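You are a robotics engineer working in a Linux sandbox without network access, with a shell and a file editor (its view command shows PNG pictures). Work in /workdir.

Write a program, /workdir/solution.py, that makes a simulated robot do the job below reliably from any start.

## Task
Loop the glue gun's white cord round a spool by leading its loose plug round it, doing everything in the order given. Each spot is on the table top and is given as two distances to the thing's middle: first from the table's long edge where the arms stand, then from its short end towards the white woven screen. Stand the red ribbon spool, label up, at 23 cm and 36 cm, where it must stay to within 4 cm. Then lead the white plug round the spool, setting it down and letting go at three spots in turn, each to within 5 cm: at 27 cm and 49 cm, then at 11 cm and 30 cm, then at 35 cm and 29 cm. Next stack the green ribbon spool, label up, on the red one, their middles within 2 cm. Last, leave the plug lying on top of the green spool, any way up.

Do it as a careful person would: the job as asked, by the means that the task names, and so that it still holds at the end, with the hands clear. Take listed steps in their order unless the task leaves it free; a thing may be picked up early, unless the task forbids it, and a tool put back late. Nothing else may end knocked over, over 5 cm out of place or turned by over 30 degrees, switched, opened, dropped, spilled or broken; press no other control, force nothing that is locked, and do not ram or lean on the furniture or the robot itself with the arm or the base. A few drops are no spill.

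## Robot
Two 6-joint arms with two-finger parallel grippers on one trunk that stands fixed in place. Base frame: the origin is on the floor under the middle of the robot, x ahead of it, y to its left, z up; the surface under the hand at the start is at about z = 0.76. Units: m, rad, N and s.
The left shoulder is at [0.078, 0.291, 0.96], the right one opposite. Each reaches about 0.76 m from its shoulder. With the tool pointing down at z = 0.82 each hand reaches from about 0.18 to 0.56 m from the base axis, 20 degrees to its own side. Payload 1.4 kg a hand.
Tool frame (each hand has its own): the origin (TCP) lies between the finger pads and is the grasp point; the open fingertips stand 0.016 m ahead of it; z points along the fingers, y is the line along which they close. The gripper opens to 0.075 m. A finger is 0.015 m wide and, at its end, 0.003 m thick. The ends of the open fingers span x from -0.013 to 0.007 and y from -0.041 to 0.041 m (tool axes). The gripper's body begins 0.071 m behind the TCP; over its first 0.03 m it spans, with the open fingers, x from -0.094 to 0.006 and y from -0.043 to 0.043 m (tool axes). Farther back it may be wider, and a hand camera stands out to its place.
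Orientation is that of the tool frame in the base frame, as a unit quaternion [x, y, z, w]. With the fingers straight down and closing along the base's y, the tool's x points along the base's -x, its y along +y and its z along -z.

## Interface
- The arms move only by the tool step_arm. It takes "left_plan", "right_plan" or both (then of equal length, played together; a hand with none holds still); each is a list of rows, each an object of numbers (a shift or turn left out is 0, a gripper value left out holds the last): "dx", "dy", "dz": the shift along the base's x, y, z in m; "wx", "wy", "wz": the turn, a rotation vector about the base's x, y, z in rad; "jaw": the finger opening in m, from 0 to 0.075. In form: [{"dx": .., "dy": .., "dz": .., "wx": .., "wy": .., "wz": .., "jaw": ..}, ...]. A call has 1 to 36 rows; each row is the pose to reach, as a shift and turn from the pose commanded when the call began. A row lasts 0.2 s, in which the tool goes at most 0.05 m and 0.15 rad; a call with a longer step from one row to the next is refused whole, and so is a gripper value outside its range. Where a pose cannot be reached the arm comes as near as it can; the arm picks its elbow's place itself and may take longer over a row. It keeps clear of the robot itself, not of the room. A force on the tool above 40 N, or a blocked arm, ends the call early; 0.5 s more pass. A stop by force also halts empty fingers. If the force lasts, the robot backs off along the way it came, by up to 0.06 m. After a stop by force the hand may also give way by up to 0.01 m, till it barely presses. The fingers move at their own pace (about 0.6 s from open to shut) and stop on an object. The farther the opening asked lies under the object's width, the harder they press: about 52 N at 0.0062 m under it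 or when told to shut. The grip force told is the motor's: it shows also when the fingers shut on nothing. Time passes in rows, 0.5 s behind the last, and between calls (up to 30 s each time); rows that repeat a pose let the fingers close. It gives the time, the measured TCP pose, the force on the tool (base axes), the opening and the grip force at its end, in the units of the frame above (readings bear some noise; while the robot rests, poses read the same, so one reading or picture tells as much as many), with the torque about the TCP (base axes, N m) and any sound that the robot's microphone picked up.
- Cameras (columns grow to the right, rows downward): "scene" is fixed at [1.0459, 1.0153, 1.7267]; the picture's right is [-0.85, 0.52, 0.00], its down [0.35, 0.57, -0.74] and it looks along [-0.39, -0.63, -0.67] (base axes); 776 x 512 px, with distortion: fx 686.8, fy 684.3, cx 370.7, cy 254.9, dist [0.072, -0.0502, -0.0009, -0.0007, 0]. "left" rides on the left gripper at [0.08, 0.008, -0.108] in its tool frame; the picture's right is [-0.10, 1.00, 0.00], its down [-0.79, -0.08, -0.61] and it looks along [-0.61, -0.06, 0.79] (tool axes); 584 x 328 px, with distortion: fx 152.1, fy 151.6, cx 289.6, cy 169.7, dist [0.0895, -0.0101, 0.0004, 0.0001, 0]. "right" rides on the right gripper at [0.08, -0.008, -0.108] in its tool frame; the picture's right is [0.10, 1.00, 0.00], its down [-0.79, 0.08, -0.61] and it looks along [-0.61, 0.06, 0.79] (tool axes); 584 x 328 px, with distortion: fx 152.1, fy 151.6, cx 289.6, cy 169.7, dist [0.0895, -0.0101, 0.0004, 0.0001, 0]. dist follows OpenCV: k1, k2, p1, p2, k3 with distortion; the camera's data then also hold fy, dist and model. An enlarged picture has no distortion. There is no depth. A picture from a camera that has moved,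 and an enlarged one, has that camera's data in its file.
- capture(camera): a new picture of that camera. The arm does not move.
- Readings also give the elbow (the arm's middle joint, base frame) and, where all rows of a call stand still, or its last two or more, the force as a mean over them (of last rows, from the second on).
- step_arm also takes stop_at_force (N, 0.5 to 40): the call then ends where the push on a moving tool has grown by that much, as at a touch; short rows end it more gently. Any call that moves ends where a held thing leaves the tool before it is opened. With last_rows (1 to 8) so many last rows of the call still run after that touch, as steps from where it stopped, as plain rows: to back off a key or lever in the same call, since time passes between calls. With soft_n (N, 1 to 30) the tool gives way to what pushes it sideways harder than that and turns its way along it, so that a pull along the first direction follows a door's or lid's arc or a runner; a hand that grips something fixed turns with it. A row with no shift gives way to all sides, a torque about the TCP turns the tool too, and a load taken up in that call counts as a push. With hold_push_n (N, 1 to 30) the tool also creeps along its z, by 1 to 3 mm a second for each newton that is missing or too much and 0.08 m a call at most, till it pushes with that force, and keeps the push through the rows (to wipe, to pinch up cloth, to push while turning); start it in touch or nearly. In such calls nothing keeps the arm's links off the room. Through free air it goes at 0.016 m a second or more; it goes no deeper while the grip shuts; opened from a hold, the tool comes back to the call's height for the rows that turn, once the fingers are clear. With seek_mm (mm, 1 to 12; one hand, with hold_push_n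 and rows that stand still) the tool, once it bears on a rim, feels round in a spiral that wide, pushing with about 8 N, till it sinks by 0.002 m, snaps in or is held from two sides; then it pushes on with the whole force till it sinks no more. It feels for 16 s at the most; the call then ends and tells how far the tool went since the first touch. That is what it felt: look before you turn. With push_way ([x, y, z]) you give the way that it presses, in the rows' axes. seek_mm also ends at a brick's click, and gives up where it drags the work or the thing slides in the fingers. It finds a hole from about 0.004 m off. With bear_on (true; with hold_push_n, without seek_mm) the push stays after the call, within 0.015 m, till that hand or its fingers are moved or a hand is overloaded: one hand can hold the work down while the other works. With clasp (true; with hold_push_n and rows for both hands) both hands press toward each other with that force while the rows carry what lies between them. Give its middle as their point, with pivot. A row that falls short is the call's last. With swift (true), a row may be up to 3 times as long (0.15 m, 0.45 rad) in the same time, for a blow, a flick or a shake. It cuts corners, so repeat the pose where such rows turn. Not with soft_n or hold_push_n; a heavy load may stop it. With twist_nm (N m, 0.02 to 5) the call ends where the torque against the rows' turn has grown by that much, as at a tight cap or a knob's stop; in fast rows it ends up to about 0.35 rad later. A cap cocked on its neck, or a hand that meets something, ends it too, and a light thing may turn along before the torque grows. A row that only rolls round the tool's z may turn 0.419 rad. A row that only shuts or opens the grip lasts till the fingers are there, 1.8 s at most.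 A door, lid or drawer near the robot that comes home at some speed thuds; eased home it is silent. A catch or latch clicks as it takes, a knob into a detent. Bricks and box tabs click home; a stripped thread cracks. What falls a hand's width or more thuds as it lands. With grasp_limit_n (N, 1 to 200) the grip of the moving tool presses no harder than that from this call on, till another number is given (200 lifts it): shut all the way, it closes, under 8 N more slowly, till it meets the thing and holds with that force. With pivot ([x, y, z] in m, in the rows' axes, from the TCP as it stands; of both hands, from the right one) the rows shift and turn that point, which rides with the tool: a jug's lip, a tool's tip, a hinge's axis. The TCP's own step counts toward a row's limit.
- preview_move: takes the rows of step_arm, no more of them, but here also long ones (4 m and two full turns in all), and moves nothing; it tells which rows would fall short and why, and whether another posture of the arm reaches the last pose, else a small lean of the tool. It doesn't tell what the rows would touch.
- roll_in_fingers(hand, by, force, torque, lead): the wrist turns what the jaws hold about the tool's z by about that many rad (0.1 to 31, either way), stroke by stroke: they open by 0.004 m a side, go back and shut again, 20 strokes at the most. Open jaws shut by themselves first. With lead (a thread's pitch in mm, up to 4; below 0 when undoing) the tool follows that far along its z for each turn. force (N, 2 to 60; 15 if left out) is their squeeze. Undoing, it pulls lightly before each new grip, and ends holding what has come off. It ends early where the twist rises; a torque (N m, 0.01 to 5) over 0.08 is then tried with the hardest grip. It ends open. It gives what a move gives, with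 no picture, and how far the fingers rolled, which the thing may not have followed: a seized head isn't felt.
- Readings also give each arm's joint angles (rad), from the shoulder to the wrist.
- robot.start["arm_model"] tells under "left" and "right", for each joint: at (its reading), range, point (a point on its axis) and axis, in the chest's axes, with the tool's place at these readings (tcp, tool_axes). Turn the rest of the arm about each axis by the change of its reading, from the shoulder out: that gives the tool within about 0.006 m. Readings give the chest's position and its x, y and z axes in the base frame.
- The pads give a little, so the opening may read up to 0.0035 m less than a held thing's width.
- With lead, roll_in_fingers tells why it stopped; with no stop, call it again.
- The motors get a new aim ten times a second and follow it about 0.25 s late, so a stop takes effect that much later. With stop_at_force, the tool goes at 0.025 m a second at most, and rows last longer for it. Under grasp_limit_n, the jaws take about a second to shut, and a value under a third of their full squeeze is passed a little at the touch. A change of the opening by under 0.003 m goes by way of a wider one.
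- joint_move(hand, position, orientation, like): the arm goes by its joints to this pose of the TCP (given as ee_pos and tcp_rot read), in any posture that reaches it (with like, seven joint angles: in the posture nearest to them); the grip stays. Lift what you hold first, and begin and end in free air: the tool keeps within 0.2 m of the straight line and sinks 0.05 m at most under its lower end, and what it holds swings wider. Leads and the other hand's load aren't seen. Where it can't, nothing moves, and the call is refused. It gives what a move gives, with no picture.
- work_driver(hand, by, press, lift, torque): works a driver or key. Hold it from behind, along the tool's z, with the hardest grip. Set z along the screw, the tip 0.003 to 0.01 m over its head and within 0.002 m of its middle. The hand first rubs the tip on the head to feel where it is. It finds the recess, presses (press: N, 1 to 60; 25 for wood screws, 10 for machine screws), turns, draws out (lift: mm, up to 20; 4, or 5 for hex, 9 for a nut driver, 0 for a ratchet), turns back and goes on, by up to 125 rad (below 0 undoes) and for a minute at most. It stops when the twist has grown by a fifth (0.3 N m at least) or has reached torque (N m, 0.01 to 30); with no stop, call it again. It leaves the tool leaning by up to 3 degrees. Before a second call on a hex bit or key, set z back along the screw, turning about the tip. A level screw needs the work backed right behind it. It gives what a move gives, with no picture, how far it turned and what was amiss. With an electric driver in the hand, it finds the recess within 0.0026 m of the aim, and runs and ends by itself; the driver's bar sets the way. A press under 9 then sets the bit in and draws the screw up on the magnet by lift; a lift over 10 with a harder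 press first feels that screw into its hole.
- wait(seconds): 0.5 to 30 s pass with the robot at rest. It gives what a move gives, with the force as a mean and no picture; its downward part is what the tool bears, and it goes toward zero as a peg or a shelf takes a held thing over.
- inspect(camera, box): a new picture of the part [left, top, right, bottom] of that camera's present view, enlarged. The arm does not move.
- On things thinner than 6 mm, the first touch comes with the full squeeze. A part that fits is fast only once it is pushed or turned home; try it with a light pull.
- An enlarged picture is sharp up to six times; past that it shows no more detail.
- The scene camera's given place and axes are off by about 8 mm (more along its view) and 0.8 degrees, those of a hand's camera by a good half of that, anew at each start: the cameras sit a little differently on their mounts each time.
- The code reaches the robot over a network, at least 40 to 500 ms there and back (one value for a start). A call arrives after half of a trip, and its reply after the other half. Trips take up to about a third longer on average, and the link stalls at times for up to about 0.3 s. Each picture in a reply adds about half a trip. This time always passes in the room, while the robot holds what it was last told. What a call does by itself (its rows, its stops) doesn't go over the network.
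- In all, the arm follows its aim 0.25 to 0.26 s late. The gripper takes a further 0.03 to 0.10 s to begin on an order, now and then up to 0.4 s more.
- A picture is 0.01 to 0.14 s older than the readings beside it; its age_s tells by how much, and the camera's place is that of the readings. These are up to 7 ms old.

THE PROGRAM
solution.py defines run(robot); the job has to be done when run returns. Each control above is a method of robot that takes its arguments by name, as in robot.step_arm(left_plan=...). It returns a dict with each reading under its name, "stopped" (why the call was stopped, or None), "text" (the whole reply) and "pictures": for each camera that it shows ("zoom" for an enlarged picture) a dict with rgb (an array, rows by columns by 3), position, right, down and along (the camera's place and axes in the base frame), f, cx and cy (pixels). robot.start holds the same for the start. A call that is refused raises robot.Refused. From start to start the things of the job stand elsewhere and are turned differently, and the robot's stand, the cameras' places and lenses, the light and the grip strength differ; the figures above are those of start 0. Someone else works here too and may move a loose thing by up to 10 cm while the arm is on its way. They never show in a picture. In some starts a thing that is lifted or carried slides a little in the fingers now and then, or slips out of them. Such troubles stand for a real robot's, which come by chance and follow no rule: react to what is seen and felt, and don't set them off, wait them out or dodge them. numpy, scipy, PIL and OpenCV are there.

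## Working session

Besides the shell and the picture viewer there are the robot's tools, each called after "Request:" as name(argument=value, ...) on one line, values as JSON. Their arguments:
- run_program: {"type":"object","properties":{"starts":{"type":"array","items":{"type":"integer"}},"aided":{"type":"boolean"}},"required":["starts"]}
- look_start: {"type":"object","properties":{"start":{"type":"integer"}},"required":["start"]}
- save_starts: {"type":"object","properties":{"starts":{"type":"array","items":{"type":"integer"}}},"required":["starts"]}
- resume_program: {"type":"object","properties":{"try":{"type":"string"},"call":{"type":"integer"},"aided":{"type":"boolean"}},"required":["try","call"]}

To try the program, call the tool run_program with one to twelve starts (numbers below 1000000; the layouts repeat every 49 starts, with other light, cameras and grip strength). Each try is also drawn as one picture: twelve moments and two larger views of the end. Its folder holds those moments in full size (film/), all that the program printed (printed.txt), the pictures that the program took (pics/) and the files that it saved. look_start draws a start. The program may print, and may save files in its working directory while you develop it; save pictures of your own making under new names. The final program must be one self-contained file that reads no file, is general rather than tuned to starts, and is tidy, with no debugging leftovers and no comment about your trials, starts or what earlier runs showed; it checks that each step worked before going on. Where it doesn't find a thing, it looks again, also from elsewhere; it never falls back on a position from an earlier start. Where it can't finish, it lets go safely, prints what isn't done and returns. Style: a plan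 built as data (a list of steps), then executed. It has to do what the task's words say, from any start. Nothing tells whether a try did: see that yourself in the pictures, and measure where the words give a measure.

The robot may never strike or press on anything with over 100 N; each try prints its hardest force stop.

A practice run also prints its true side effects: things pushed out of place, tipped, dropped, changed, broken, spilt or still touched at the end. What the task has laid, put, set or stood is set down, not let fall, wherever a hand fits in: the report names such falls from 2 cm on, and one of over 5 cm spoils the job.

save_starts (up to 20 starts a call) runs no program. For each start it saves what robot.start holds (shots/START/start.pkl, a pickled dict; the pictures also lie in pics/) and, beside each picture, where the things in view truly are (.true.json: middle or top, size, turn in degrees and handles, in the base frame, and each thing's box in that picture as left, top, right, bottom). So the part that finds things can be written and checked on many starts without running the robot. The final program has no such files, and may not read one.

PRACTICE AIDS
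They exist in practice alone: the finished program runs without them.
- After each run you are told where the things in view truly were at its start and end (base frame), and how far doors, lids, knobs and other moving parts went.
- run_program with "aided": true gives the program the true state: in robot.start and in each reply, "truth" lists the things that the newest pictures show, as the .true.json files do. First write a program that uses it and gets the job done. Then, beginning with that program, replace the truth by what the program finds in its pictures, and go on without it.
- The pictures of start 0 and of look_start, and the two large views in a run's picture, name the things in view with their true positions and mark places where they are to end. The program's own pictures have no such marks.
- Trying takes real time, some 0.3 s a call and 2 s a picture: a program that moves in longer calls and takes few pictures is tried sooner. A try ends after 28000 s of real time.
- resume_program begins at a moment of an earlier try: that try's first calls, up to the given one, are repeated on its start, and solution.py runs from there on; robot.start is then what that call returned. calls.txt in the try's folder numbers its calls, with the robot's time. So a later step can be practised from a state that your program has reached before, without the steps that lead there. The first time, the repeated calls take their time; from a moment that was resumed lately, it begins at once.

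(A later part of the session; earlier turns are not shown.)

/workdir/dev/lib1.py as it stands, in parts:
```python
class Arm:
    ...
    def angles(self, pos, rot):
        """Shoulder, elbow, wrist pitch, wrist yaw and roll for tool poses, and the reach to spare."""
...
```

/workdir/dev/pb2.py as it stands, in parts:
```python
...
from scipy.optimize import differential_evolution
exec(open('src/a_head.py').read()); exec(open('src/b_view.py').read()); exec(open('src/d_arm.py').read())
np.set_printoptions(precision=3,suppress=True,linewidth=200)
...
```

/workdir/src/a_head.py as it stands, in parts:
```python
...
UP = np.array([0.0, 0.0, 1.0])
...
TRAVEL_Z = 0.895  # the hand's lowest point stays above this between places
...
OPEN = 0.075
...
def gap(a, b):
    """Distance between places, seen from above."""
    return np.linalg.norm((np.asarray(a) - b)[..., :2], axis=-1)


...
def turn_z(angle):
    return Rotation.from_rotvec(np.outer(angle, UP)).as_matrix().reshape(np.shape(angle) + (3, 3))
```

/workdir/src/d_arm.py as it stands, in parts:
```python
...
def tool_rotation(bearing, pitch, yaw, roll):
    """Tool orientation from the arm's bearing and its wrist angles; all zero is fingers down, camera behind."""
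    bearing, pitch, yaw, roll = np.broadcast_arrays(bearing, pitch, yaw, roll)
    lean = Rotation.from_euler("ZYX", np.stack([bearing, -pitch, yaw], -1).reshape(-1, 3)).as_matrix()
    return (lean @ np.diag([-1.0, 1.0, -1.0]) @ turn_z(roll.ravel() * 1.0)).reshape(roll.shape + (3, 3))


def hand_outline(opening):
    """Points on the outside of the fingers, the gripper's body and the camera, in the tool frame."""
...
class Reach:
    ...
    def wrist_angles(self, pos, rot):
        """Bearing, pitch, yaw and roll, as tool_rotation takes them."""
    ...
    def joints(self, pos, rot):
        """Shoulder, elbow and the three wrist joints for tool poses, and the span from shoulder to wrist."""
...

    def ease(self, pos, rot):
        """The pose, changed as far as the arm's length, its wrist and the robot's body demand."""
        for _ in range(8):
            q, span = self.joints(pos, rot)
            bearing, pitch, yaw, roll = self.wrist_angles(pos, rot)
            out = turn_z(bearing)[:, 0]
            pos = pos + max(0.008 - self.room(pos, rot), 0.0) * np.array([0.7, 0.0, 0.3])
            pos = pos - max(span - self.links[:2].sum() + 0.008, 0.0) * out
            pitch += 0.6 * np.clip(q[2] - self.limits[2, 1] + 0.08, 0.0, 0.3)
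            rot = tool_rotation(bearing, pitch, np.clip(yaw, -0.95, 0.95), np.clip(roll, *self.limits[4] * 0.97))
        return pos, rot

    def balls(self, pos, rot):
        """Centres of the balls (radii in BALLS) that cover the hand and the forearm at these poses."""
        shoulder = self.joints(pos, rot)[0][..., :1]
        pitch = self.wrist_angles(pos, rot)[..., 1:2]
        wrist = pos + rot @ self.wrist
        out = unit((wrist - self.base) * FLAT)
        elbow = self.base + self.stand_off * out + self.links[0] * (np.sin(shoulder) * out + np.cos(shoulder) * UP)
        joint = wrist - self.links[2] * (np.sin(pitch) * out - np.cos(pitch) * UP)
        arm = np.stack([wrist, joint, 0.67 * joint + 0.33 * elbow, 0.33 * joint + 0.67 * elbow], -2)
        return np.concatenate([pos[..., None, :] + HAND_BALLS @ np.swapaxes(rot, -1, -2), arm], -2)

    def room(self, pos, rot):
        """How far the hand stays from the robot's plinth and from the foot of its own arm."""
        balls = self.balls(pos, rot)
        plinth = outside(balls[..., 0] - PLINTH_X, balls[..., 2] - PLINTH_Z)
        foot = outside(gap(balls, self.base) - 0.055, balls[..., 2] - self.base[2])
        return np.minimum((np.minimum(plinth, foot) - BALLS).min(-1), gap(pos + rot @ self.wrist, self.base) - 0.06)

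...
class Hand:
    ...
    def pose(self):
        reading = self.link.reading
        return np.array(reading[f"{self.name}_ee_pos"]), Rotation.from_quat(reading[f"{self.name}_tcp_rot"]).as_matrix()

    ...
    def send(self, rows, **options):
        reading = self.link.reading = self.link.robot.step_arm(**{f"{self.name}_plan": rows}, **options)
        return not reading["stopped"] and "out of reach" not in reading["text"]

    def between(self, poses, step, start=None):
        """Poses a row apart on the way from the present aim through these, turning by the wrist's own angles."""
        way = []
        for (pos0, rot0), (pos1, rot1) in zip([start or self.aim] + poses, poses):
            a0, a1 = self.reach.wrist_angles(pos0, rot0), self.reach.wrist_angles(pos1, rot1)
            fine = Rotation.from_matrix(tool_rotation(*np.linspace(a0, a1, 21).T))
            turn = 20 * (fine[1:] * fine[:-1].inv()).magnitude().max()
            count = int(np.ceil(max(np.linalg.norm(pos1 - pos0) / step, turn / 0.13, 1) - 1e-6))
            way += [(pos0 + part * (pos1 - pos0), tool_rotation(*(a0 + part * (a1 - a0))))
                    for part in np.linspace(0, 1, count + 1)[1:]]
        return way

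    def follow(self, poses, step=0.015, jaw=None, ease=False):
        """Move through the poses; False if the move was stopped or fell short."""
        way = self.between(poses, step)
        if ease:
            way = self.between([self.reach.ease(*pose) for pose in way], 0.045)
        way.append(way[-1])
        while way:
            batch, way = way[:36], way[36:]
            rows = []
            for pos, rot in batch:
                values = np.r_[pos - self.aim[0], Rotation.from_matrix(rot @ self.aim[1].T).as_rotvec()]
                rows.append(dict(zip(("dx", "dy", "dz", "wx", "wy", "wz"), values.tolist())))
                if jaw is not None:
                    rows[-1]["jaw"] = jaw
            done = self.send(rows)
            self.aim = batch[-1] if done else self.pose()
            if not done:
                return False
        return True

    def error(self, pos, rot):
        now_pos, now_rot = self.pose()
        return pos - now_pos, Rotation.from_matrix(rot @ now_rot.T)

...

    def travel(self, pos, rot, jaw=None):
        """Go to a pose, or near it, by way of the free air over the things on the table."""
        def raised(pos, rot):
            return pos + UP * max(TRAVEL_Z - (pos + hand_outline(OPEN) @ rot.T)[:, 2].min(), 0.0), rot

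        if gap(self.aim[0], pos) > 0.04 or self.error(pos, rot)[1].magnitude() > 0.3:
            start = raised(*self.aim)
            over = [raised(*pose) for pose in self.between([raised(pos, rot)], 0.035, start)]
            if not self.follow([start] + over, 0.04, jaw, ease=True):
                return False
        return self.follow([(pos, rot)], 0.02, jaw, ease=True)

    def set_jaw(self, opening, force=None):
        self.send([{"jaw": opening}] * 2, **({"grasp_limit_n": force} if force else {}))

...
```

```bash
cd /workdir && cat src/e_job.py dev/x.py dev/rec.py
```

```text
# ---------------------------------------------------------------- the job

class Unfinished(Exception):
    """A step could not be done."""


Carry = namedtuple("Carry", "cost hand grasp rots")


def clearance(pos, rot, obstacles):
    """Least distance from the open hand at these poses to the table and to upright cylinders."""
    outline = hand_outline(OPEN)
    points = pos[..., None, :] + outline @ np.swapaxes(rot, -1, -2)
    least = points[..., 2] - TABLE_Z - 0.1 * np.maximum(-outline[:, 2], 0)
    for top, radius in obstacles:
        least = np.minimum(least, outside(gap(points, top) - radius, points[..., 2] - top[2]) - 0.006)
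    return least.min(-1)


def strain(hand, pos, rot, obstacles):
    """How awkward these poses are for a hand: 0 if easy, 10 or more if it can't take them."""
    spare = hand.reach.spare(pos, rot)
    cost = np.where(spare > 0.004, 20 * np.maximum(0.03 - spare, 0), 10.0)
    cost += 100 * np.maximum(0.002 - clearance(pos, rot, obstacles), 0)
    return cost + 100 * np.maximum(0.015 - hand.reach.room(pos, rot), 0)


def back_off(rot):
    """The way out from a grip: back along the fingers and a little upwards."""
    return 0.02 * UP - 0.035 * rot[..., 2]


class Job:
    def __init__(self, robot):
        self.link = Link(robot)
        self.hands = [Hand(self.link, name) for name in ("left", "right")]
        self.scene = View(robot.start["pictures"]["scene"])
        self.corner = self.table_axes = None
        self.spools = {}
        self.plug, self.sightings = None, []

    def spot(self, from_edge, from_end):
        return self.corner + np.array([from_edge, from_end]) @ self.table_axes

    def park(self, hand):
        place = at_height(hand.reach.base * [1, 1.5, 1] + [0.16, 0, 0], 1.0)
        if np.linalg.norm(hand.aim[0] - place) > 0.03:
            hand.travel(place, hand.reach.facing(place, 0.2), OPEN)

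    def take_turn(self, hand):
        for other in self.hands:
            if other is not hand:
                self.park(other)

    def obstacles(self, but=None):
        found = [(top, SPOOL_RADIUS) for colour, top in self.spools.items() if colour != but]
        if self.plug and but != "plug":
            found.append((self.plug.centre + 0.015 * UP, 0.025))
        return found

    # ---- the table

    def measure_edge(self, hand, inward, places):
        """Find an edge from above, looking along it, then measure it with the fingers close over it."""
        along = np.cross(UP, inward) * (1 if inward[1] else -1)
        rot = tool_rotation(heading(along), 0.0, 0.0, 0.0)
        for place in places:
            hand.travel(place, rot, OPEN)
            hand.look(hand.pose()[0], 0.05)
            rough = table_edge(hand.look(), inward, place + 0.1 * along, 0.25)
            if rough is None:
                continue
            over = place - rough[1] * ((place - rough[0]) @ rough[1] - 0.04)
            hand.travel(at_height(over, TABLE_Z + 0.06), rot)
            hand.look(hand.pose()[0], 0.05)
            edge = table_edge(hand.look(), inward, over + 0.03 * along, 0.14)
            note("edge", rough, edge)
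            if edge is not None:
                return over - edge[1] * ((over - edge[0]) @ edge[1]), edge[1]
        raise Unfinished("the table's edges were not found")

    def measure_table(self):
        hand = self.hands[0]
        self.take_turn(hand)
        on_end, from_end = self.measure_edge(hand, -np.eye(3)[1], np.array([[0.4, 0.4, 0.95], [0.34, 0.52, 0.98], [0.45, 0.3, 0.98]]))
        places = on_end * [0, 1, 0] + np.array([[0.28, -0.33, 0.95], [0.34, -0.25, 1.0], [0.24, -0.4, 1.0]])
        on_edge, inward = self.measure_edge(hand, np.eye(3)[0], places)
        inward = unit(inward + np.cross(UP, from_end))
        self.table_axes = np.array([inward, np.cross(inward, UP)])
        self.corner = at_height(on_edge + self.table_axes[1] * ((on_end - on_edge) @ self.table_axes[1]), TABLE_Z)
        note("corner", self.corner, np.degrees(heading(inward)), "goal", self.spot(0.23, 0.36))

    # ---- spools

    def search_views(self):
        """Pictures of the whole work place: the fixed camera's first, then the hands' from several places."""
        yield View(self.link.robot.capture(camera="scene")["pictures"]["scene"])
        for hand, spot in ((1, (0.2, 0.6)), (0, (0.22, 0.3)), (1, (0.3, 0.48)), (0, (0.28, 0.45))):
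            hand, place = self.hands[hand], at_height(self.spot(*spot), 0.95)
            self.take_turn(hand)
            rot = hand.reach.facing(place, 0.15)
            hand.travel(place, rot, OPEN)
            yield hand.look()

    def search_spool(self, colour):
        for view in self.search_views():
            middle = at_height(self.spot(0.27, 0.45), TABLE_Z + SPOOL_HEIGHT)
            top = spot_spool(view, colour, table_colour(view), middle, (0.3, 0.42))
            if top is not None:
                self.spools[colour] = top
                return
        raise Unfinished(f"the {colour} spool was not found")

    def see_spool(self, hand, colour, wide=False):
        """Measure a spool with the hand camera where it stands now; the middle of its top, or None."""
        guess = self.spools[colour]
        view = hand.look() if wide else hand.look(guess, 0.06)
        white = table_colour(view)
        rough = spot_spool(view, colour, white, guess, 0.16)
        if rough is None:
            if not wide:
                return self.see_spool(hand, colour, True)
            del self.spools[colour]
            return None
        if wide or gap(rough, guess) > 0.03:
            view, guess = hand.look(rough, 0.07), rough
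        found = measure_spool(view, colour, white, guess)
        note("spool", colour, found)
        if found is None:
            self.spools[colour] = rough
            return None
        self.spools[colour] = found[0]
        return found[0]

    def plan_spool(self, colour, goal):
        """The hand and its orientations for taking the spool and for standing its top at goal, or None."""
        best = (5.0, None)
        lean, toward = np.meshgrid(np.arange(0, 0.9, 0.04), np.arange(-1.2, 1.21, 0.15), indexing="ij")
        for hand in self.hands:
            ends = []
            for top in (self.spools[colour], goal):
                rot = tool_rotation(heading(top - hand.reach.base) + toward, lean, 0.0, 0.0)
                pos = top - SPOOL_GRIP * UP + np.zeros_like(rot[..., 0])
                others = [o for o in self.obstacles(colour) if gap(o[0], top) > 0.02]
                cost = 0.4 * abs(toward) + np.maximum(*(strain(hand, pos + z * UP, rot, others) for z in (0.0, 0.05)))
                ends.append((cost.min(1), rot[np.arange(len(rot)), cost.argmin(1)]))
            total = ends[0][0] + ends[1][0] + lean[:, 0]
            if total.min() < best[0]:
                best = (total.min(), (hand, ends[0][1][total.argmin()], ends[1][1][total.argmin()]))
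        return best[1]

    def grip_spool(self, hand, colour, rot):
        """Centre the open fingers over the spool, lower them round it and shut them."""
        planned = self.spools[colour]
        hand.travel(planned + 0.05 * UP, rot, OPEN)
        top = self.see_spool(hand, colour)
        if top is None or gap(top, planned) > 0.05:
            return False
        for _ in range(5):
            hover = top + 0.028 * UP
            if np.linalg.norm(hover - hand.pose()[0]) > 0.012:
                hand.follow([(hover, rot)], 0.015)
            hand.settle(hover, rot, (0.004, 0.0008, 0.005))
            top = self.see_spool(hand, colour)
            if top is None or gap(top, planned) > 0.05:
                return False
            off = (top - hand.pose()[0]) * FLAT @ rot
            note("  off", off)
            if abs(off[1]) < 0.0013 and abs(off[0]) < 0.005:
                break
        grip = top - SPOOL_GRIP * UP
        hand.shift((grip - hand.pose()[0]) * UP, 0.008)
        for _ in range(3):
            short = (grip - hand.pose()[0])[2]
            if short > -0.003 or hand.aim[0][2] < grip[2] - 0.018:
                break
            hand.shift(short * UP)
        note("  at", hand.pose()[0] - grip)
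        if hand.pose()[0][2] < grip[2] + 0.008:
            hand.set_jaw(0.0, SPOOL_FORCE)
            note("  opening", hand.opening())
            if hand.opening() > 2 * SPOOL_RADIUS - 0.006:
                return True
            hand.set_jaw(OPEN)
        hand.follow([(top + 0.05 * UP, rot)], 0.015)
        return False

    def set_down(self, hand, level):
        """Lower the hand towards a level until what it holds bears on something."""
        hand.shift(UP * min(level + 0.006 - hand.pose()[0][2], 0.0), 0.008)
        for _ in range(8):
            before = hand.pose()[0][2]
            hand.shift(-0.004 * UP)
            now = hand.pose()[0][2]
            note("  down", now - level, before - now, hand.aim[0][2] - now)
            if now < level - 0.012 or (before - now < 0.0015 and hand.aim[0][2] < now - 0.008):
                break

    def move_spool(self, colour, goal):
        """Carry a spool low over the table and stand it with its top at goal."""
        plan = self.plan_spool(colour, goal)
        if plan is None:
            raise Unfinished(f"the {colour} spool is out of reach")
        hand, take, put = plan
        note("PLAN", colour, hand.name, np.degrees(np.arccos(-take[2, 2])))
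        self.take_turn(hand)
        if not self.grip_spool(hand, colour, take):
            return None
        pos, rot = hand.pose()
        held = rot.T @ (self.spools[colour] - pos)
        lift = max(pos[2] + 0.03, goal[2] + 0.02)
        end = goal - put @ held
        hand.follow([(at_height(pos, lift), take), (at_height(end, lift), put)], 0.02, ease=True)
        if hand.opening() > SPOOL_RADIUS:
            hand.settle(at_height(end, lift), put, (0.003, 0.003, 0.01))
            self.set_down(hand, end[2])
        hand.set_jaw(OPEN)
        self.spools[colour] = at_height(hand.pose()[0] + hand.pose()[1] @ held, goal[2])
        hand.follow([(hand.aim[0] + 0.075 * UP, hand.aim[1])], 0.012, ease=True)
        return self.see_spool(hand, colour)

    def bring_spool(self, colour, goal, tolerance):
        """Move a spool until it is seen to stand at goal; from one hand to the other if neither reaches both ends."""
        for _ in range(6):
            if colour not in self.spools:
                self.search_spool(colour)
            relay = at_height(self.spot(*RELAY_SPOT), TABLE_Z + SPOOL_HEIGHT)
            target = goal if self.plan_spool(colour, goal) else relay
            top = self.move_spool(colour, target)
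            if top is not None and gap(top, goal) < tolerance and abs(top[2] - goal[2]) < SPOOL_HEIGHT / 2:
                return
        raise Unfinished(f"the {colour} spool would not stand in its place")

    # ---- the plug

    def overlook(self, point, height, hand=None):
        """Bring a hand, the nearer one unless told, to where its camera looks steeply down on a point."""
        hand = hand or min(self.hands, key=lambda hand: gap(hand.reach.base, point))
        self.take_turn(hand)
        place = point + 0.04 * unit((point - hand.reach.base) * FLAT) + height * UP
        hand.travel(place, hand.reach.facing(place), OPEN)
        return hand

    def see_plug(self, hand, within=0.04):
        """Measure the plug with the hand camera where it stands now; True if it shows near where it was thought."""
        guess = self.plug.centre
        view = hand.look(guess, within + 0.035)
        levels = [TABLE_Z] + [top[2] for top in self.spools.values() if gap(top, guess) < 0.06 and guess[2] > top[2]]
        sighting = max((find_plug(view, guess, within, level) for level in levels), key=lambda s: s.poses[0].score)
        still = self.sightings[-2:] if gap(sighting.poses[0].centre, guess) < 0.03 else []
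        seen = sighting.poses[0].score > (0.15 if still else 0.27)
        if seen:
            self.sightings = still + [sighting]
            self.plug = agreed_plug(self.sightings)
        note_plug(self, sighting, seen)
        return seen

    def search_plug(self):
        """Look over the table, outwards from where the plug was last, and make sure of it from close by."""
        last = self.plug.centre if self.plug else self.spot(0.38, 0.49)
        spots = [self.spot(a, b) for a in (0.1, 0.24, 0.38, 0.52) for b in np.arange(0.07, 0.8, 0.14)]
        for spot in [last] + sorted((spot for spot in spots if gap(spot, last) > 0.03), key=lambda spot: gap(spot, last)):
            spot = at_height(spot, TABLE_Z + 0.025)
            hand = self.overlook(spot, 0.13)
            self.plug, self.sightings = Plug(0.0, spot, np.eye(3)), []
            if self.see_plug(hand, 0.085) and self.see_plug(self.overlook(self.plug.centre, 0.08, hand)):
                if len(self.sightings) > 1:
                    return
        self.plug = None
        raise Unfinished("the plug was not found")

    def plug_grip(self):
        """The point at which to grip the plug as it lies, and the level direction in which the fingers close."""
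        _, centre, rot = self.plug
        side = unit(np.cross(UP, rot[:, 1]) if abs(rot[2, 1]) < 0.7 else max(rot.T[::2], key=lambda a: -abs(a[2])) * FLAT)
        middle = centre + side * (plug_extent(rot, side) - plug_extent(rot, -side)) / 2
        return middle + UP * max(0.024 - plug_extent(rot, -UP), -0.002), side

    def plan_carry(self, hand, way, turns):
        """The best grasp and orientations for carrying the plug through the places of way, turning it as told."""
        (grip, side), obstacles = self.plug_grip(), self.obstacles("plug")
        flip, lean = (g.ravel() for g in np.meshgrid([0, np.pi], np.arange(-1.2, 1.21, 0.1)))
        square = tool_rotation(heading(side) + np.pi / 2 + flip, 0, 0, 0)
        square = Rotation.from_rotvec(np.outer(lean, side)).as_matrix() @ square
        twist, tip = (g.ravel() for g in np.meshgrid(np.arange(-0.5, 0.51, 0.1), np.arange(-0.8, 0.81, 0.1)))
        skews = Rotation.from_rotvec(np.outer(twist, UP) + np.outer(tip, np.cross(side, UP)))
        grasps = skews.as_matrix()[None] @ square[:, None]
        pos = grip - grasps @ PLUG_GRIP
        take = np.maximum(*(strain(hand, pos + part * back_off(grasps), grasps, obstacles) for part in (0.0, 0.8)))
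        take += skews.magnitude() + 2 * np.maximum(skews.magnitude() - 0.3, 0)

        short = np.arange(-2.4, 2.41, 0.15)
        rots = turn_z(turns + np.outer(short, np.linspace(0, 1, len(way) + 1)[1:]))[None] @ square[:, None, None]
        strains = strain(hand, way - rots @ PLUG_GRIP, rots, obstacles)
        put = strains[..., -1] + 0.1 * np.minimum(strains[..., :-1], 3).sum(-1) + 0.8 * short ** 2
        rolls = hand.reach.wrist_angles(way - rots @ PLUG_GRIP, rots)[..., 3]
        put += np.where((abs(np.diff(rolls)) < 2.5).all(-1), 0.0, np.inf)
        jump = abs(hand.reach.wrist_angles(pos, grasps)[..., 3, None] - rolls[:, None, :, 0]) > 2.5
        total = np.where(jump, np.inf, take[:, :, None] + put[:, None] + 0.4 * abs(lean)[:, None, None])
        i, j, k = np.unravel_index(total.argmin(), total.shape)
        note("  plan", hand.name, total.min(), np.degrees([lean[i], twist[j], tip[j], short[k]]).round())
        return Carry(total.min(), hand, grasps[i, j], rots[i, k])

    def grip_plug(self, hand, rot):
        """Bring the fingers round the plug's body and shut them; True if they hold it."""
        planned, side = self.plug_grip()
        for distance in (1.7, 0.8):
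            hover = self.plug_grip()[0] - rot @ PLUG_GRIP + distance * back_off(rot)
            hand.travel(hover, rot, OPEN) if distance > 1 else hand.follow([(hover, rot)])
            if distance < 1:
                hand.settle(hover, rot, (0.004, 0.004, 0.005))
            if not self.see_plug(hand) and (distance > 1 or not self.see_plug(hand, 0.02)):
                self.sightings = []
            if not self.sightings or gap(self.plug_grip()[0], planned) > 0.03 or abs(self.plug_grip()[1] @ side) < 0.9:
                hand.follow([(hover + (1.7 - distance) * back_off(rot), rot)], ease=True)
                return False
        grip = self.plug_grip()[0] - rot @ PLUG_GRIP
        hand.shift(grip - hand.pose()[0])
        hand.settle(grip, rot, (0.004, 0.005, 0.003), 2)
        hand.set_jaw(0.0, PLUG_FORCE)
        note("  opening", hand.opening(), hand.pose()[0] - grip)
        if PLUG_WIDTHS[0] < hand.opening() < PLUG_WIDTHS[1]:
            return True
        self.let_go(hand)
        return False

    def let_go(self, hand):
        """Open the fingers, draw them back and look where the plug has come to rest."""
        hand.set_jaw(OPEN)
        self.sightings = []
        hand.follow([(hand.aim[0] + 1.7 * back_off(hand.aim[1]), hand.aim[1])], ease=True)
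        self.see_plug(hand, 0.06)

    def carry_plug(self, hands, places, turns):
        """Carry the plug through these places, which lie on the levels it should clear, and set it down at the last.

        Returns how many of the places it got to.
        """
        if not self.sightings:
            self.search_plug()
        height = self.plug_grip()[0][2] - self.plug.centre[2] + plug_extent(self.plug.rot, -UP)
        way = np.array([at_height(self.plug.centre, max(places[0][2], self.sightings[-1].level)), *places]) + (height + 0.012) * UP
        carry = min((self.plan_carry(hand, way, np.r_[0, turns]) for hand in hands), key=lambda carry: carry.cost)
        if carry.cost >= 10:
            raise Unfinished("the plug is out of reach")
        hand = carry.hand
        self.take_turn(hand)
        if not self.grip_plug(hand, carry.grasp):
            return 0
        way[0] = at_height(self.plug_grip()[0], way[0][2])
        poses = list(zip(way - carry.rots @ PLUG_GRIP, carry.rots))
        for reached, pose in enumerate(poses):
            hand.follow([pose], 0.02, ease=True)
            note_way(self, hand, reached, pose)
            if hand.opening() < PLUG_WIDTHS[0]:
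                break
        else:
            reached = len(poses)
            hand.settle(*poses[-1], (0.004, 0.004, 0.01), 2)
            self.set_down(hand, poses[-1][0][2] - 0.012)
        self.plug = self.plug._replace(centre=at_height(hand.pose()[0], min(hand.pose()[0][2], way[-1][2])))
        self.let_go(hand)
        return max(reached - 1, 0)

    def lead_plug(self, hands, route):
        """Lead the plug along a route and leave it lying at its end."""
        places = [self.spot(from_edge, from_end) + height * UP for from_edge, from_end, height, _ in route]
        turns, goal = np.radians([row[3] for row in route]), places[-1]
        for _ in range(8):
            done = self.carry_plug(hands, places, turns)
            if not self.sightings or not self.see_plug(self.overlook(self.plug.centre, 0.08)):
                self.search_plug()
            if done < len(places):
                places, turns = places[done:], turns[done:] - np.r_[0, turns][done]
            elif gap(self.plug.centre, goal) < 0.03:
                return
            else:
                miss = (goal - self.plug.centre) * FLAT
                hands, places, turns = self.hands, [goal + 0.045 * unit(miss), goal + 0.012 * unit(miss)], np.zeros(2)
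        raise Unfinished("the plug would not stay at its spot")


SPOOL_GRIP, SPOOL_FORCE = 0.011, 20
PLUG_GRIP, PLUG_FORCE, PLUG_WIDTHS = np.array([-0.003, 0.0, 0.0]), 30, (0.018, 0.06)
RELAY_SPOT = (0.17, 0.36)

def rel(j,p): return np.round((np.asarray(p)-j.o)*100,1) if hasattr(j,'o') else p
def pose_text(rot):
    a=Rotation.from_matrix(rot).as_euler('ZXY',degrees=True); return f'{(a[0]+90+180)%360-180:.0f}/{a[1]:.0f}/{a[2]:.0f}'
def note_plug(j,s,seen):
    t=_TRUTH.get('plug'); p=j.plug if seen else s.poses[0]; _DATA[-1]['fit']=(tuple(s.poses[0]),tuple(p),s.level); _DATA[-1]['shift']=s.edges.eye-_DATA[-1]['pic']['position']
    note('   SEE',f'{s.poses[0].score:.2f}',rel(j,p.centre),pose_text(p.rot),'|',*([rel(j,t['centre']),(t['yaw']+90+180)%360-180,t['tilt']] if t else []),'i',len(_DATA)-1,'call',j.link.robot.n)
def note_way(j,hand,i,pose):
    sh,tu=hand.error(*pose); note('   WAY',i,hand.name[0],rel(j,hand.pose()[0]),'off',np.round(sh*100,1),round(np.degrees(tu.magnitude())),hand.opening())
    if getattr(j,'film',None): snap(j,f'{j.film}.{i}')
def snap(j,tag):
    c=j.scene.project(j.o+[0.07,-0.05,0.03]).astype(int); w,h=(135,89) if '.' not in tag else (180,119)
    c=np.clip(c,[w,h],[776-w,512-h]); r=j.link.robot.inspect(camera='scene',box=[int(c[0]-w),int(c[1]-h),int(c[0]+w),int(c[1]+h)]); _DATA[-1]['tag']=tag
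    t=_TRUTH.get('plug')
    if t: note(tag,'plug',t['centre'],t['yaw'],t['tilt'],[x['centre'] for x in r['truth'] if x['name']=='ribbon spool'],'call',j.link.robot.n)
def begin(robot):
    robot=_Rec(robot); j=Job(robot)
    f=[t for t in robot.start['truth'] if t['name']=='craft table far end'][0]['top']
    j.corner=np.array([f[0]-0.35,f[1]+0.22,TABLE_Z]); j.table_axes=np.array([[1.0,0,0],[0,-1.0,0]]); j.o=j.spot(0.23,0.36); note('origin',j.o)
    return robot,j
def R_(*rows): return [(0.23+x,0.36-y,z,t) for x,y,z,t in rows]
def stage(j,tag):
    for h in j.hands: j.park(h)
    snap(j,tag)
def to_stack(j):
    left,right=j.hands; top=SPOOL_HEIGHT*UP
    j.search_spool('red'); j.search_spool('green')
    j.search_plug(); hook=np.degrees(heading(j.plug.rot[:,1])); note('hook',hook); snap(j,'start')
    j.bring_spool('green',j.spot(0.24,0.08)+top,0.04)
    j.bring_spool('red',j.o+top,0.012)
    j.film='s1'; j.lead_plug(j.hands,R_((0.08,-0.14,0.01,0),(-0.08,-0.15,0.01,-5),(0.03,-0.14,0,-20))); stage(j,'s1')
    j.film='s2'; j.lead_plug([right],R_((-0.05,-0.15,0.07,0),(-0.14,-0.33,0.22,0),(-0.16,-0.54,0.3,0),(-0.15,-0.3,0.22,-20),(-0.19,-0.1,0.11,-60),(-0.18,0.08,0.03,-100),(-0.125,0.06,0,-100))); stage(j,'s2')
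    j.film='s3'
    if hook<-20: j.lead_plug([left],R_((-0.12,0.12,0,-30),(0,0.15,0,-70),(0.09,0.1,0,-80),(0.1,0.085,0,-50)))
    else: j.lead_plug([left],R_((-0.15,0.08,0.12,0),(0,0.15,0.14,-20),(0.18,0.06,0.12,-50),(0.14,0.06,0,-50)))
    stage(j,'s3'); j.film=None
    j.see_spool(j.overlook(j.spools['red'],0.07,left),'red')
    j.bring_spool('green',at_height(j.spools['red'],TABLE_Z+2*SPOOL_HEIGHT),0.01); stage(j,'stacked')
def on_top(j,tag,over,turn,hands=None):
    g=at_height(j.spools['green'],TABLE_Z+2*SPOOL_HEIGHT); j.film=tag
    for _ in range(4):
        if j.carry_plug(hands or j.hands[:1],[g+[*over,0.005],g],np.radians([turn*1.2,turn]))==2: break
    stage(j,tag); j.link.robot.wait(seconds=2); snap(j,tag+'w')
    t=_TRUTH['plug']; return t['centre'][2]>0.825
def run(robot):
    robot,j=begin(robot)
    try:
        to_stack(j)
        on_top(j,'end',(-0.02,-0.03),30)
    except Unfinished as e: note('UNFINISHED',e)
    except Exception: note('CRASH',_tb.format_exc())
    finally: _pickle.dump(_DATA,open('data.pkl','wb'))

# ---- development recorder
import pickle as _pickle, traceback as _tb
_LOG=open('log.txt','w'); _DATA=[]; _TRUTH={}
np.set_printoptions(precision=4,suppress=True,linewidth=200)
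def note(*a):
    print(*[round(x,4) if isinstance(x,float) else x for x in a],file=_LOG); _LOG.flush()
class _Rec:
    def __init__(s,r): s._r=r; s.start=r.start; s.Refused=r.Refused; s.last=r.start; s.tag=''; s.n=0
    def __getattr__(s,name):
        f=getattr(s._r,name)
        def call(**kw):
            r=f(**kw); s.n+=1
            if 'time_s' in r: s.last=r
            if r.get('stopped'): note('   STOP',name,r['stopped'])
            extra=[l for l in r['text'].split('\n') if 'sound' in l or 'short' in l or 'heard' in l]
            if extra: note('   TEXT',extra[0][:10],extra[0][-95:])
            for t in r.get('truth') or []:
                if t['name']=='glue gun plug': _TRUTH['plug']=t
            for k,p in r.get('pictures',{}).items():
                cam=kw.get('camera',k); q=dict(p); q['rgb']=None
                q['jpg']=cv2.imencode('.png',p['rgb'])[1]
                _DATA.append(dict(n=s.n,cam=cam,zoom=k=='zoom',tag=_tb.extract_stack()[-4].name+'/'+_tb.extract_stack()[-3].name,pic=q,t=s.last['time_s'],
                    truth=[t for t in r.get('truth') or [] if t['name'] in('glue gun plug','ribbon spool','craft table far end')],
                    pose=None if cam=='scene' else (np.array(s.last[cam+'_ee_pos']),Rotation.from_quat(s.last[cam+'_tcp_rot']).as_matrix()),
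                    opening=None if cam=='scene' else s.last[cam+'_opening']))
            return r
        return call
```

```bash
cd /workdir && ls runs/ | tail -5; ls runs/020_start10; head -c 1500 runs/020_start10/calls.txt; echo; wc -l runs/020_start10/calls.txt; cat dev/stages.py; cat dev/resume.py; cut -c1-150 runs/020_start10/log.txt | grep -v "down\|off \[" | head -90
```

```text
018_start48
018_start6
019_start0
020_start0
020_start10
calls.txt
data.pkl
film
film.png
log.txt
pics
printed.txt
solution.py
1 0.3 s capture
2 0.9 s capture
3 5.0 s step_arm
4 6.3 s step_arm
5 9.5 s step_arm
6 11.8 s step_arm
7 12.2 s inspect
8 17.6 s step_arm
9 20.9 s step_arm
10 21.3 s inspect
11 24.3 s capture
12 28.9 s step_arm
13 30.2 s step_arm
14 35.2 s step_arm
15 37.1 s step_arm
16 37.5 s inspect
17 40.2 s step_arm
18 41.5 s step_arm
19 41.9 s inspect
20 42.5 s capture
21 43.1 s capture
22 44.9 s step_arm
23 45.3 s inspect
24 47.9 s step_arm
25 49.2 s step_arm
26 49.6 s inspect
27 51.8 s step_arm
28 53.1 s step_arm
29 53.5 s inspect
30 56.7 s step_arm
31 58.0 s step_arm
32 59.7 s step_arm
33 66.2 s step_arm
34 68.0 s step_arm
35 69.3 s step_arm
36 70.7 s step_arm
37 72.1 s step_arm
38 74.6 s step_arm
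39 75.0 s inspect
40 79.0 s step_arm
41 80.3 s step_arm
42 84.1 s step_arm
43 86.0 s step_arm
44 86.4 s inspect
45 89.4 s step_arm
46 89.8 s inspect
47 93.5 s step_arm
48 94.7 s step_arm
49 96.4 s step_arm
50 100.2 s step_arm
51 102.2 s step_arm
52 103.5 s step_arm
53 104.8 s step_arm
54 106.0 s step_arm
55 107.9 s step_arm
56 110.5 s step_arm
57 110.9 s inspect
58 115.8 s step_arm
59 117.8 s step_arm
60 118.1 s inspect
61 123.5 s step_arm
62 124.8 s step_arm
63 125.2 s inspect
64 128.4 s inspect
65 134.4 s step_arm
66 137.5 s step_arm
67 139.6 s step_arm
68 140.0 s capture
69 143.1 s step_arm
70 143.5 s capture
71 146.3 s step_arm
72 146.6 s capture
73 149.2 s step_arm
74 149.5 s capture
75 151.2 s step_arm
76 152.5 s step_arm
77 153.9 s step_arm
78 155.2 s step_arm
79 156.5 s step_arm
80 157
234 runs/020_start10/calls.txt
import sys; sys.path.insert(0,'/workdir/dev')
from sheet import *
import glob
for f in ('a_head','b_view'): exec(open(f'/workdir/src/{f}.py').read())
ims=[];L=[]; tags=sys.argv[1].split(',')
for r in sum([sorted(glob.glob('/workdir/runs/'+a.replace('_','_start'))) for a in sys.argv[2:]],[]):
  D=data(r); l=open(r+'/log.txt').readline(); o=np.array(l[l.index('[')+1:l.index(']')].split(),float)
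  for t in tags:
    d=[d for d in D if d['cam']=='scene' and d['tag']==t]
    if not d: ims.append(np.zeros((10,10,3))); L.append(''); continue
    d=d[-1]; v=View(d['pic']); im=v.rgb
    if not d['zoom']:
        c=v.project(o+[0.08,-0.08,0.02]).astype(int); im=np.pad(v.rgb,((200,200),(200,200),(0,0)))[c[1]+200-100:c[1]+200+100,c[0]+200-150:c[0]+200+150]
    ims.append(im); L.append(r.split('/')[-1].replace('start','')+' '+t)
n=len(tags) if len(tags)>2 else 6 if len(ims)>8 else 4
n=n if n<7 else (n+1)//2
sheet(ims,w=min(400,1900//n),cols=n,labels=L,aspect=0.66)

def resumed(robot,layout):
    class R: pass
    robot=_Rec(robot)
    robot.start=_pickle.load(open(f'/workdir/shots/{layout}/start.pkl','rb'))
    j=Job(robot); j.link.reading=robot.wait(seconds=0.5)
    for h in j.hands: h.aim=h.pose()
    return robot,j
def snap(j,tag):
    r=j.link.robot.capture(camera='scene'); _DATA[-1]['tag']=tag
    t=_TRUTH['plug']; note(tag,'plug',t['centre'],t['yaw'],t['tilt'],[x['centre'] for x in r['truth'] if x['name']=='ribbon spool'],[(x['centre'],x['yaw']) for x in r['truth'] if x['name'] in('hot glue gun','wooden slat')],'call',j.link.robot.n)
origin [0.38 0.04 0.76]
   SEE 0.47 [ 25.8 -14.1   0.9] 13/15/0 | [ 23.4 -14.2   2. ] 12.0 0 i 2 call 7
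   SEE 0.50 [ 25.8 -13.5   0.8] 10/16/-6 | [ 23.4 -14.2   2. ] 12.0 0 i 3 call 10
hook 10.0428
start plug [0.614, -0.102, 0.78] -78.0 0 [[0.467, -0.124, 0.777], [0.331, -0.146, 0.777]] call 11
PLAN green left 16.0428
spool green (array([ 0.3281, -0.1434,  0.7953]), np.float32(1.0077312))
PLAN green left 13.751
spool green (array([ 0.3317, -0.1426,  0.7964]), np.float32(1.027836))
spool green (array([ 0.3289, -0.1447,  0.7964]), np.float32(1.0725677))
spool green (array([ 0.3289, -0.1447,  0.7964]), np.float32(1.0454776))
  at [ 0.0004 -0.0014 -0.    ]
  opening 0.069
spool green (array([0.3926, 0.3196, 0.7884]), np.float32(1.4486358))
PLAN red right 4.5837
spool red (array([ 0.4694, -0.1247,  0.791 ]), np.float32(1.399931))
spool red (array([ 0.4701, -0.1254,  0.791 ]), np.float32(1.4209821))
  at [ 0.0023  0.0016 -0.0009]
  opening 0.0692
spool red (array([0.3806, 0.037 , 0.794 ]), np.float32(1.4658176))
  plan left 4.3528 [-52. -11. -17.   9.]
  plan right 1.9949 [-40.  -0.  -0.   9.]
   SEE 0.29 [ 26.2 -13.6   1.3] 7/17/-1 | [ 23.4 -14.2   2. ] 12.0 0 i 16 call 60
   SEE 0.24 [ 27.4 -17.3   2.2] -115/16/62 | [ 23.4 -14.2   2. ] 12.0 0 i 17 call 63
   SEE 0.30 [ 25.5 -13.5   2.2] 7/8/-2 | [ 23.4 -14.2   2. ] 12.0 0 i 18 call 64
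  opening 0.0283 [ 0.0028 -0.0003  0.0012]
s1.0 plug [0.609, -0.103, 0.797] -82.0 5 [[0.379, 0.036, 0.777], [0.391, 0.32, 0.777]] call 68
s1.1 plug [0.438, -0.108, 0.804] -79.0 5 [[0.379, 0.036, 0.777], [0.391, 0.32, 0.777]] call 70
   TEXT right hand s the arm can: row 8 (row 8: the arm would meet the robot's body; short by 0.003 m and 0.0 rad)
s1.2 plug [0.3, -0.112, 0.809] -82.0 5 [[0.379, 0.036, 0.777], [0.391, 0.32, 0.777]] call 72
s1.3 plug [0.383, -0.098, 0.802] -94.0 5 [[0.379, 0.036, 0.777], [0.391, 0.32, 0.777]] call 74
   SEE 0.44 [  6.6 -12.    0.4] 3/-10/-72 | [  2.9 -12.9   1.8] 46.0 66 i 23 call 83
  plan left 1.4299 [-29.  -0.  -0.  -0.]
  plan right 0.9464 [ 0. -0. -0. -0.]
   SEE 0.66 [  3.5 -12.4   0.1] 18/-12/-60 | [  2.9 -12.9   1.8] 46.0 66 i 24 call 86
   SEE 0.57 [  3.1 -11.9   1.4] 17/-19/-70 | [  2.9 -12.9   1.8] 46.0 66 i 25 call 89
  plan left 0.1955 [-11.  -0.  -0.  -0.]
  plan right 0.0 [ 0. -0. -0. -0.]
   SEE 0.57 [  3.3 -12.1   1. ] 19/-9/-65 | [  2.9 -12.9   1.8] 46.0 66 i 26 call 92
   SEE 0.35 [  3.2 -12.    1.4] 22/-21/-63 | [  2.9 -12.9   1.8] 46.0 66 i 27 call 95
  opening 0.0432 [ 0.0005 -0.002   0.0002]
s1.0 plug [0.408, -0.095, 0.788] -23.0 78 [[0.379, 0.036, 0.777], [0.391, 0.32, 0.777]] call 99
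s1.1 plug [0.367, -0.124, 0.795] -25.0 78 [[0.379, 0.036, 0.777], [0.391, 0.32, 0.777]] call 101
s1.2 plug [0.396, -0.108, 0.801] -27.0 78 [[0.379, 0.036, 0.777], [0.391, 0.32, 0.777]] call 103
   SEE 0.44 [  2.4 -13.6   0.2] 10/-9/-95 | [  1.7 -14.4   1.9] 102.0 90 i 31 call 112
s1 plug [0.397, -0.104, 0.779] 12.0 90 [[0.379, 0.036, 0.777], [0.391, 0.32, 0.777]] call 115
  plan right 2.1383 [-6. -0. -0. 43.]
   SEE 0.62 [  2.2 -13.6   0.6] 11/-8/-95 | [  1.7 -14.4   1.9] 102.0 90 i 33 call 118
   SEE 0.48 [  2.4 -13.1   0.2] 13/-21/-95 | [  1.7 -14.4   1.9] 102.0 90 i 34 call 121
  opening 0.0419 [ 0.0032 -0.0073  0.0084]
s2.0 plug [0.395, -0.108, 0.86] 1.0 85 [[0.379, 0.036, 0.777], [0.391, 0.32, 0.777]] call 127
s2.1 plug [0.321, -0.115, 0.868] 5.0 84 [[0.379, 0.036, 0.777], [0.391, 0.32, 0.777]] call 129
s2.2 plug [0.232, -0.291, 1.014] 11.0 85 [[0.379, 0.036, 0.777], [0.391, 0.32, 0.777]] call 131
s2.3 plug [0.208, -0.506, 1.096] 87.0 110 [[0.379, 0.036, 0.777], [0.391, 0.32, 0.777]] call 133
s2.4 plug [0.216, -0.261, 1.023] 17.0 91 [[0.379, 0.036, 0.777], [0.391, 0.32, 0.777]] call 135
s2.5 plug [0.173, -0.059, 0.91] -13.0 93 [[0.379, 0.036, 0.777], [0.391, 0.32, 0.777]] call 137
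s2.6 plug [0.194, 0.124, 0.833] -37.0 94 [[0.379, 0.036, 0.777], [0.391, 0.32, 0.777]] call 139
s2.7 plug [0.242, 0.109, 0.806] -41.0 93 [[0.379, 0.036, 0.777], [0.391, 0.32, 0.777]] call 141
   SEE 0.40 [-13.8   6.    1. ] -23/-6/-71 | [-14.8   5.8   1.7] -4.0 73 i 43 call 149
s2 plug [0.232, 0.098, 0.777] -94.0 73 [[0.389, 0.042, 0.777], [0.391, 0.32, 0.777]] call 152
  plan left 1.3098 [  0.  -6.  -0. -26.]
   SEE 0.46 [-14.3   6.8   0.8] -19/-11/-70 | [-14.8   5.8   1.7] -4.0 73 i 45 call 155
   SEE 0.45 [-14.2   6.8   1.2] -20/-9/-72 | [-14.8   5.8   1.7] -4.0 73 i 46 call 157
  opening 0.0398 [0.0004 0.0001 0.001 ]
s3.0 plug [0.229, 0.099, 0.914] -37.0 90 [[0.388, 0.042, 0.777], [0.391, 0.32, 0.777]] call 161
s3.1 plug [0.225, 0.116, 0.916] -42.0 90 [[0.388, 0.042, 0.777], [0.391, 0.32, 0.777]] call 163
s3.2 plug [0.377, 0.192, 0.94] -73.0 89 [[0.388, 0.042, 0.777], [0.391, 0.32, 0.777]] call 165
s3.3 plug [0.509, 0.13, 0.923] -154.0 81 [[0.388, 0.042, 0.777], [0.391, 0.32, 0.777]] call 167
s3.4 plug [0.527, 0.105, 0.802] -114.0 88 [[0.388, 0.042, 0.777], [0.391, 0.32, 0.777]] call 169
   SEE 0.54 [13.8  3.1  1.1] -25/-15/-65 | [13.7  2.4  1.8] -4.0 67 i 52 call 179
s3 plug [0.517, 0.064, 0.778] -94.0 67 [[0.388, 0.042, 0.777], [0.391, 0.32, 0.777]] call 182
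spool red (array([0.3834, 0.0419, 0.794 ]), np.float32(1.4593853))
PLAN green left 0.0
spool green (array([0.3911, 0.3197, 0.7899]), np.float32(1.453043))
spool green (array([0.391 , 0.3197, 0.7913]), np.float32(1.4338752))
  at [ 0.0018  0.0001 -0.0014]
  opening 0.0685
spool green (array([0.3867, 0.0406, 0.8265]), np.float32(1.4240632))
stacked plug [0.517, 0.064, 0.778] -94.0 67 [[0.389, 0.042, 0.777], [0.387, 0.038, 0.811]] call 205
  plan left 0.7674 [-11.  -0.  -0.  -0.]
   SEE 0.60 [14.4  3.1  1.2] -28/-15/-66 | [13.7  2.4  1.8] -4.0 67 i 59 call 208
   SEE 0.41 [14.5  3.3  1.8] -24/-15/-63 | [13.7  2.4  1.8] -4.0 67 i 60 call 210
  opening 0.0386 [ 0.0036 -0.0022 -0.0009]
end.0 plug [0.508, 0.07, 0.865] -28.0 93 [[0.389, 0.042, 0.777], [0.387, 0.038, 0.811]] call 214
end.1 plug [0.356, 0.005, 0.868] 10.0 94 [[0.389, 0.042, 0.777], [0.387, 0.038, 0.811]] call 216
end.2 plug [0.373, 0.036, 0.863] 2.0 93 [[0.389, 0.042, 0.777], [0.387, 0.038, 0.811]] call 218
   SEE 0.34 [1.6 1.5 7.3] -25/-27/-93 | [0.  0.2 8.9] 68.0 90 i 64 call 229
end plug [0.38, 0.042, 0.849] -22.0 90 [[0.387, 0.045, 0.777], [0.385, 0.045, 0.811]] call 232
endw plug [0.38, 0.042, 0.849] -22.0 90 [[0.387, 0.045, 0.777], [0.385, 0.045, 0.811]] call 234
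```

```bash
cd /workdir && cp -r src src_v20 && python3 - <<'EOF'
import re
p='src/d_arm.py'; s=open(p).read()
old=s[s.index("    def ease(self, pos, rot):"):s.index("    def balls(self, pos, rot):")]
new='''    def ease(self, pos, rot):
        """These poses, changed as far as the arm's length, its wrist and the robot's body demand."""
        for _ in range(8):
            q, span = self.joints(pos, rot)
            bearing, pitch, yaw, roll = self.wrist_angles(pos, rot).T
            pos = pos + np.outer(np.maximum(0.008 - self.room(pos, rot), 0.0), [0.7, 0.0, 0.3])
            pos = pos - np.maximum(span - self.links[:2].sum() + 0.008, 0.0)[:, None] * turn_z(bearing)[..., 0]
            pitch = pitch + 0.6 * np.clip(q[:, 2] - self.limits[2, 1] + 0.08, 0.0, 0.3)
            rot = tool_rotation(bearing, pitch, np.clip(yaw, -0.95, 0.95), np.clip(roll, *self.limits[4] * 0.97))
        return pos, rot

    def between(self, pos, rot, step):
        """Poses a row apart on the way from the first of these through the others, turning by the wrist's own angles."""
        places = np.c_[pos, self.wrist_angles(pos, rot)]
        fine = tool_rotation(*np.linspace(places[:-1, 3:], places[1:, 3:], 11).T)
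        turns = 10 * np.arccos(np.clip(((fine[:, 1:] * fine[:, :-1]).sum((2, 3)) - 1) / 2, -1, 1)).max(1)
        counts = np.maximum(np.linalg.norm(np.diff(pos, axis=0), axis=1) / step, turns / 0.14).astype(int) + 1
        way = np.concatenate([np.linspace(a, b, count + 1)[1:] for a, b, count in zip(places, places[1:], counts)])
        return way[:, :3], tool_rotation(*way[:, 3:].T)

'''
s=s.replace(old,new)
old=s[s.index("    def between(self, poses, step, start=None):"):s.index("    def error(self, pos, rot):")]
new='''    def follow(self, poses, step=0.015, jaw=None, ease=False):
        """Move through the poses; False if the move was stopped or fell short."""
        way = self.reach.between(*map(np.array, zip(self.aim, *poses)), step)
        if ease:
            way = self.reach.between(*map(np.array, zip(self.aim, *zip(*self.reach.ease(*way)))), 0.048)
        way = list(zip(*way))
        way.append(way[-1])
        while way:
            batch, way = way[:36], way[36:]
            pos, rot = map(np.array, zip(*batch))
            values = np.c_[pos - self.aim[0], Rotation.from_matrix(rot @ self.aim[1].T).as_rotvec()]
            grip = {} if jaw is None else {"jaw": jaw}
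            done = self.send([dict(zip(("dx", "dy", "dz", "wx", "wy", "wz"), row), **grip) for row in values.tolist()])
            self.aim = batch[-1] if done else self.pose()
            if not done:
                return False
        return True

'''
s=s.replace(old,new)
old=s[s.index("    def travel(self, pos, rot, jaw=None):"):s.index("    def set_jaw(self")]
new='''    def travel(self, pos, rot, jaw=None):
        """Go to a pose, or near it, by way of the free air over the things on the table."""
        def raised(pos, rot):
            lowest = (pos[:, None] + hand_outline(OPEN) @ np.swapaxes(rot, 1, 2))[..., 2].min(1)
            return pos + np.outer(np.maximum(TRAVEL_Z - lowest, 0.0), UP), rot

        if gap(self.aim[0], pos) > 0.04 or self.error(pos, rot)[1].magnitude() > 0.3:
            ends = raised(*map(np.array, zip(self.aim, (pos, rot))))
            over = zip(*raised(*self.reach.between(*ends, 0.04)))
            if not self.follow([next(zip(*ends)), *over], 0.046, jaw, ease=True):
                return False
        return self.follow([(pos, rot)], 0.025, jaw, ease=True)

'''
s=s.replace(old,new)
open(p,'w').write(s)
EOF
ls dev sur shots | head -150 | tr '\n' ' '; sed -n 1,60p dev/tp3.py
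```

```text
dev: a.png br2.py brief.py c_plug_old.py cal.py cal2.py cam.py cord.py exp1.py exp2.py exp3.py exp4.py exp5.py far.py fd.py fits.py kin.py lay.py lib0.py lib1.py lib2.py m0.png m1.png m2.png m2.py m3.png mont.py pb.py pb2.py plugset.py probe.py reach.py rec.py ref.pkl resume.py s0_left.png s0_right.png s0_scene.png sheet.py stages.py t.py tp.py tp2.py tp3.py tp4.py tp5.py truthplug.py tv.py whole.py x.py  shots: 0 1 10 11 12 13 14 15 16 17 18 19 2 20 21 22 23 24 25 26 27 28 29 3 30 31 32 33 34 35 36 37 38 39 4 40 41 42 43 44 45 46 47 48 5 6 7 8 9  sur: cmp.py fit.py fit2.out fit2.py fit3.log fit3.py grid.py model.py p2.py p3.py p4.py p5.py p6.py p7.py p8.py p9.py pol.py q1.py t.py """benchmark on recorded see_plug pictures: error against truth after removing nothing; prints spread"""
from tp import *
from multiprocessing import Pool
def load2(pats):
    out=[]
    for pat in pats.split(','):
        L=[d for d in items(pat,lambda d:d['zoom'] and 'plug' in d['tag'] and d['opening']>0.055)]
        sh={}
        for d in L:
            if 'shift' not in d:
                s=camera_shift(View(d['pic']),*d['pose'],d['opening'])
                if s is not None: sh.setdefault((d['name'].split(':')[0],d['cam']),[]).append(s)
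        for d in L:
            if 'shift' not in d: d['shift']=d['pose'][1]@np.median(sh.get((d['name'].split(':')[0],d['cam']),[np.zeros(3)]),0)
            v=View(d['pic']); px=v.project(np.array(d['t']['centre']))
            if (px>60).all() and (px<v.size-60).all() and gap(d['t']['centre'],d['pose'][0])<0.15: out.append(d)
    return out
def view_of(d):
    v=View(d['pic'],d['shift']); pos,rot=d['pose']; v.hide(pos+hand_solids(d['opening'])@rot.T); return v
I=load2(sys.argv[1])[::int(sys.argv[2])]
def new(i):
    d=I[i]; v=view_of(d); C=np.array(d['t']['centre']); lev=TABLE_Z+(0 if C[2]<0.80 else 0.068 if C[2]>0.83 else 0.034)
    t0=time.time(); p=find_plug(v,C+[0.012,-0.01,0.005],0.04,lev).poses[0]; t=d['t']
    z=p.centre[2]-plug_extent(p.rot,-UP)-lev
    ty=np.radians(t['yaw']); yaw=np.degrees(min(wrap(heading(p.rot[:,1])-ty-np.pi/2),wrap(heading(p.rot[:,0])-ty),wrap(heading(p.rot[:,1])-ty) if t['tilt']>60 else 9,wrap(heading(p.rot[:,1])-ty+np.pi) if t['tilt']>60 else 9,key=abs))
    return (i,p.score,gap(p.centre,C)*1000,z*1000,yaw,np.degrees(np.arccos(p.rot[2,2]))-t['tilt'],time.time()-t0,unit(v.position-C)[2]),tuple(p)
if __name__=='__main__':
    with Pool(2) as P: N=P.map(new,range(len(I)))
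    E=np.array([n[0] for n in N]); bad=(E[:,2]>35)|(abs(E[:,4])>25)|(abs(E[:,5])>25)
    print(len(E),'bad',bad.sum(),'pos',(E[:,2]>35).sum(),'yaw',(abs(E[:,4])>25).sum(),'z pct',np.percentile(E[~bad,3],[5,25,50,75,95]).round(),'time',E[:,6].mean().round(2),'score good',np.percentile(E[~bad,1],[0,5,50]).round(2),'bad>0.35',(E[bad,1]>0.35).sum())
    k=[int(i) for i in E[bad,0]][:24]
    sheet([draw(view_of(I[i]),*N[i][1][1:]) for i in k],w=200,cols=8,aspect=1,labels=[I[i]['name']+' %.2f %.0f %.0f'%tuple(E[i,[1,4,5]]) for i in k])
```

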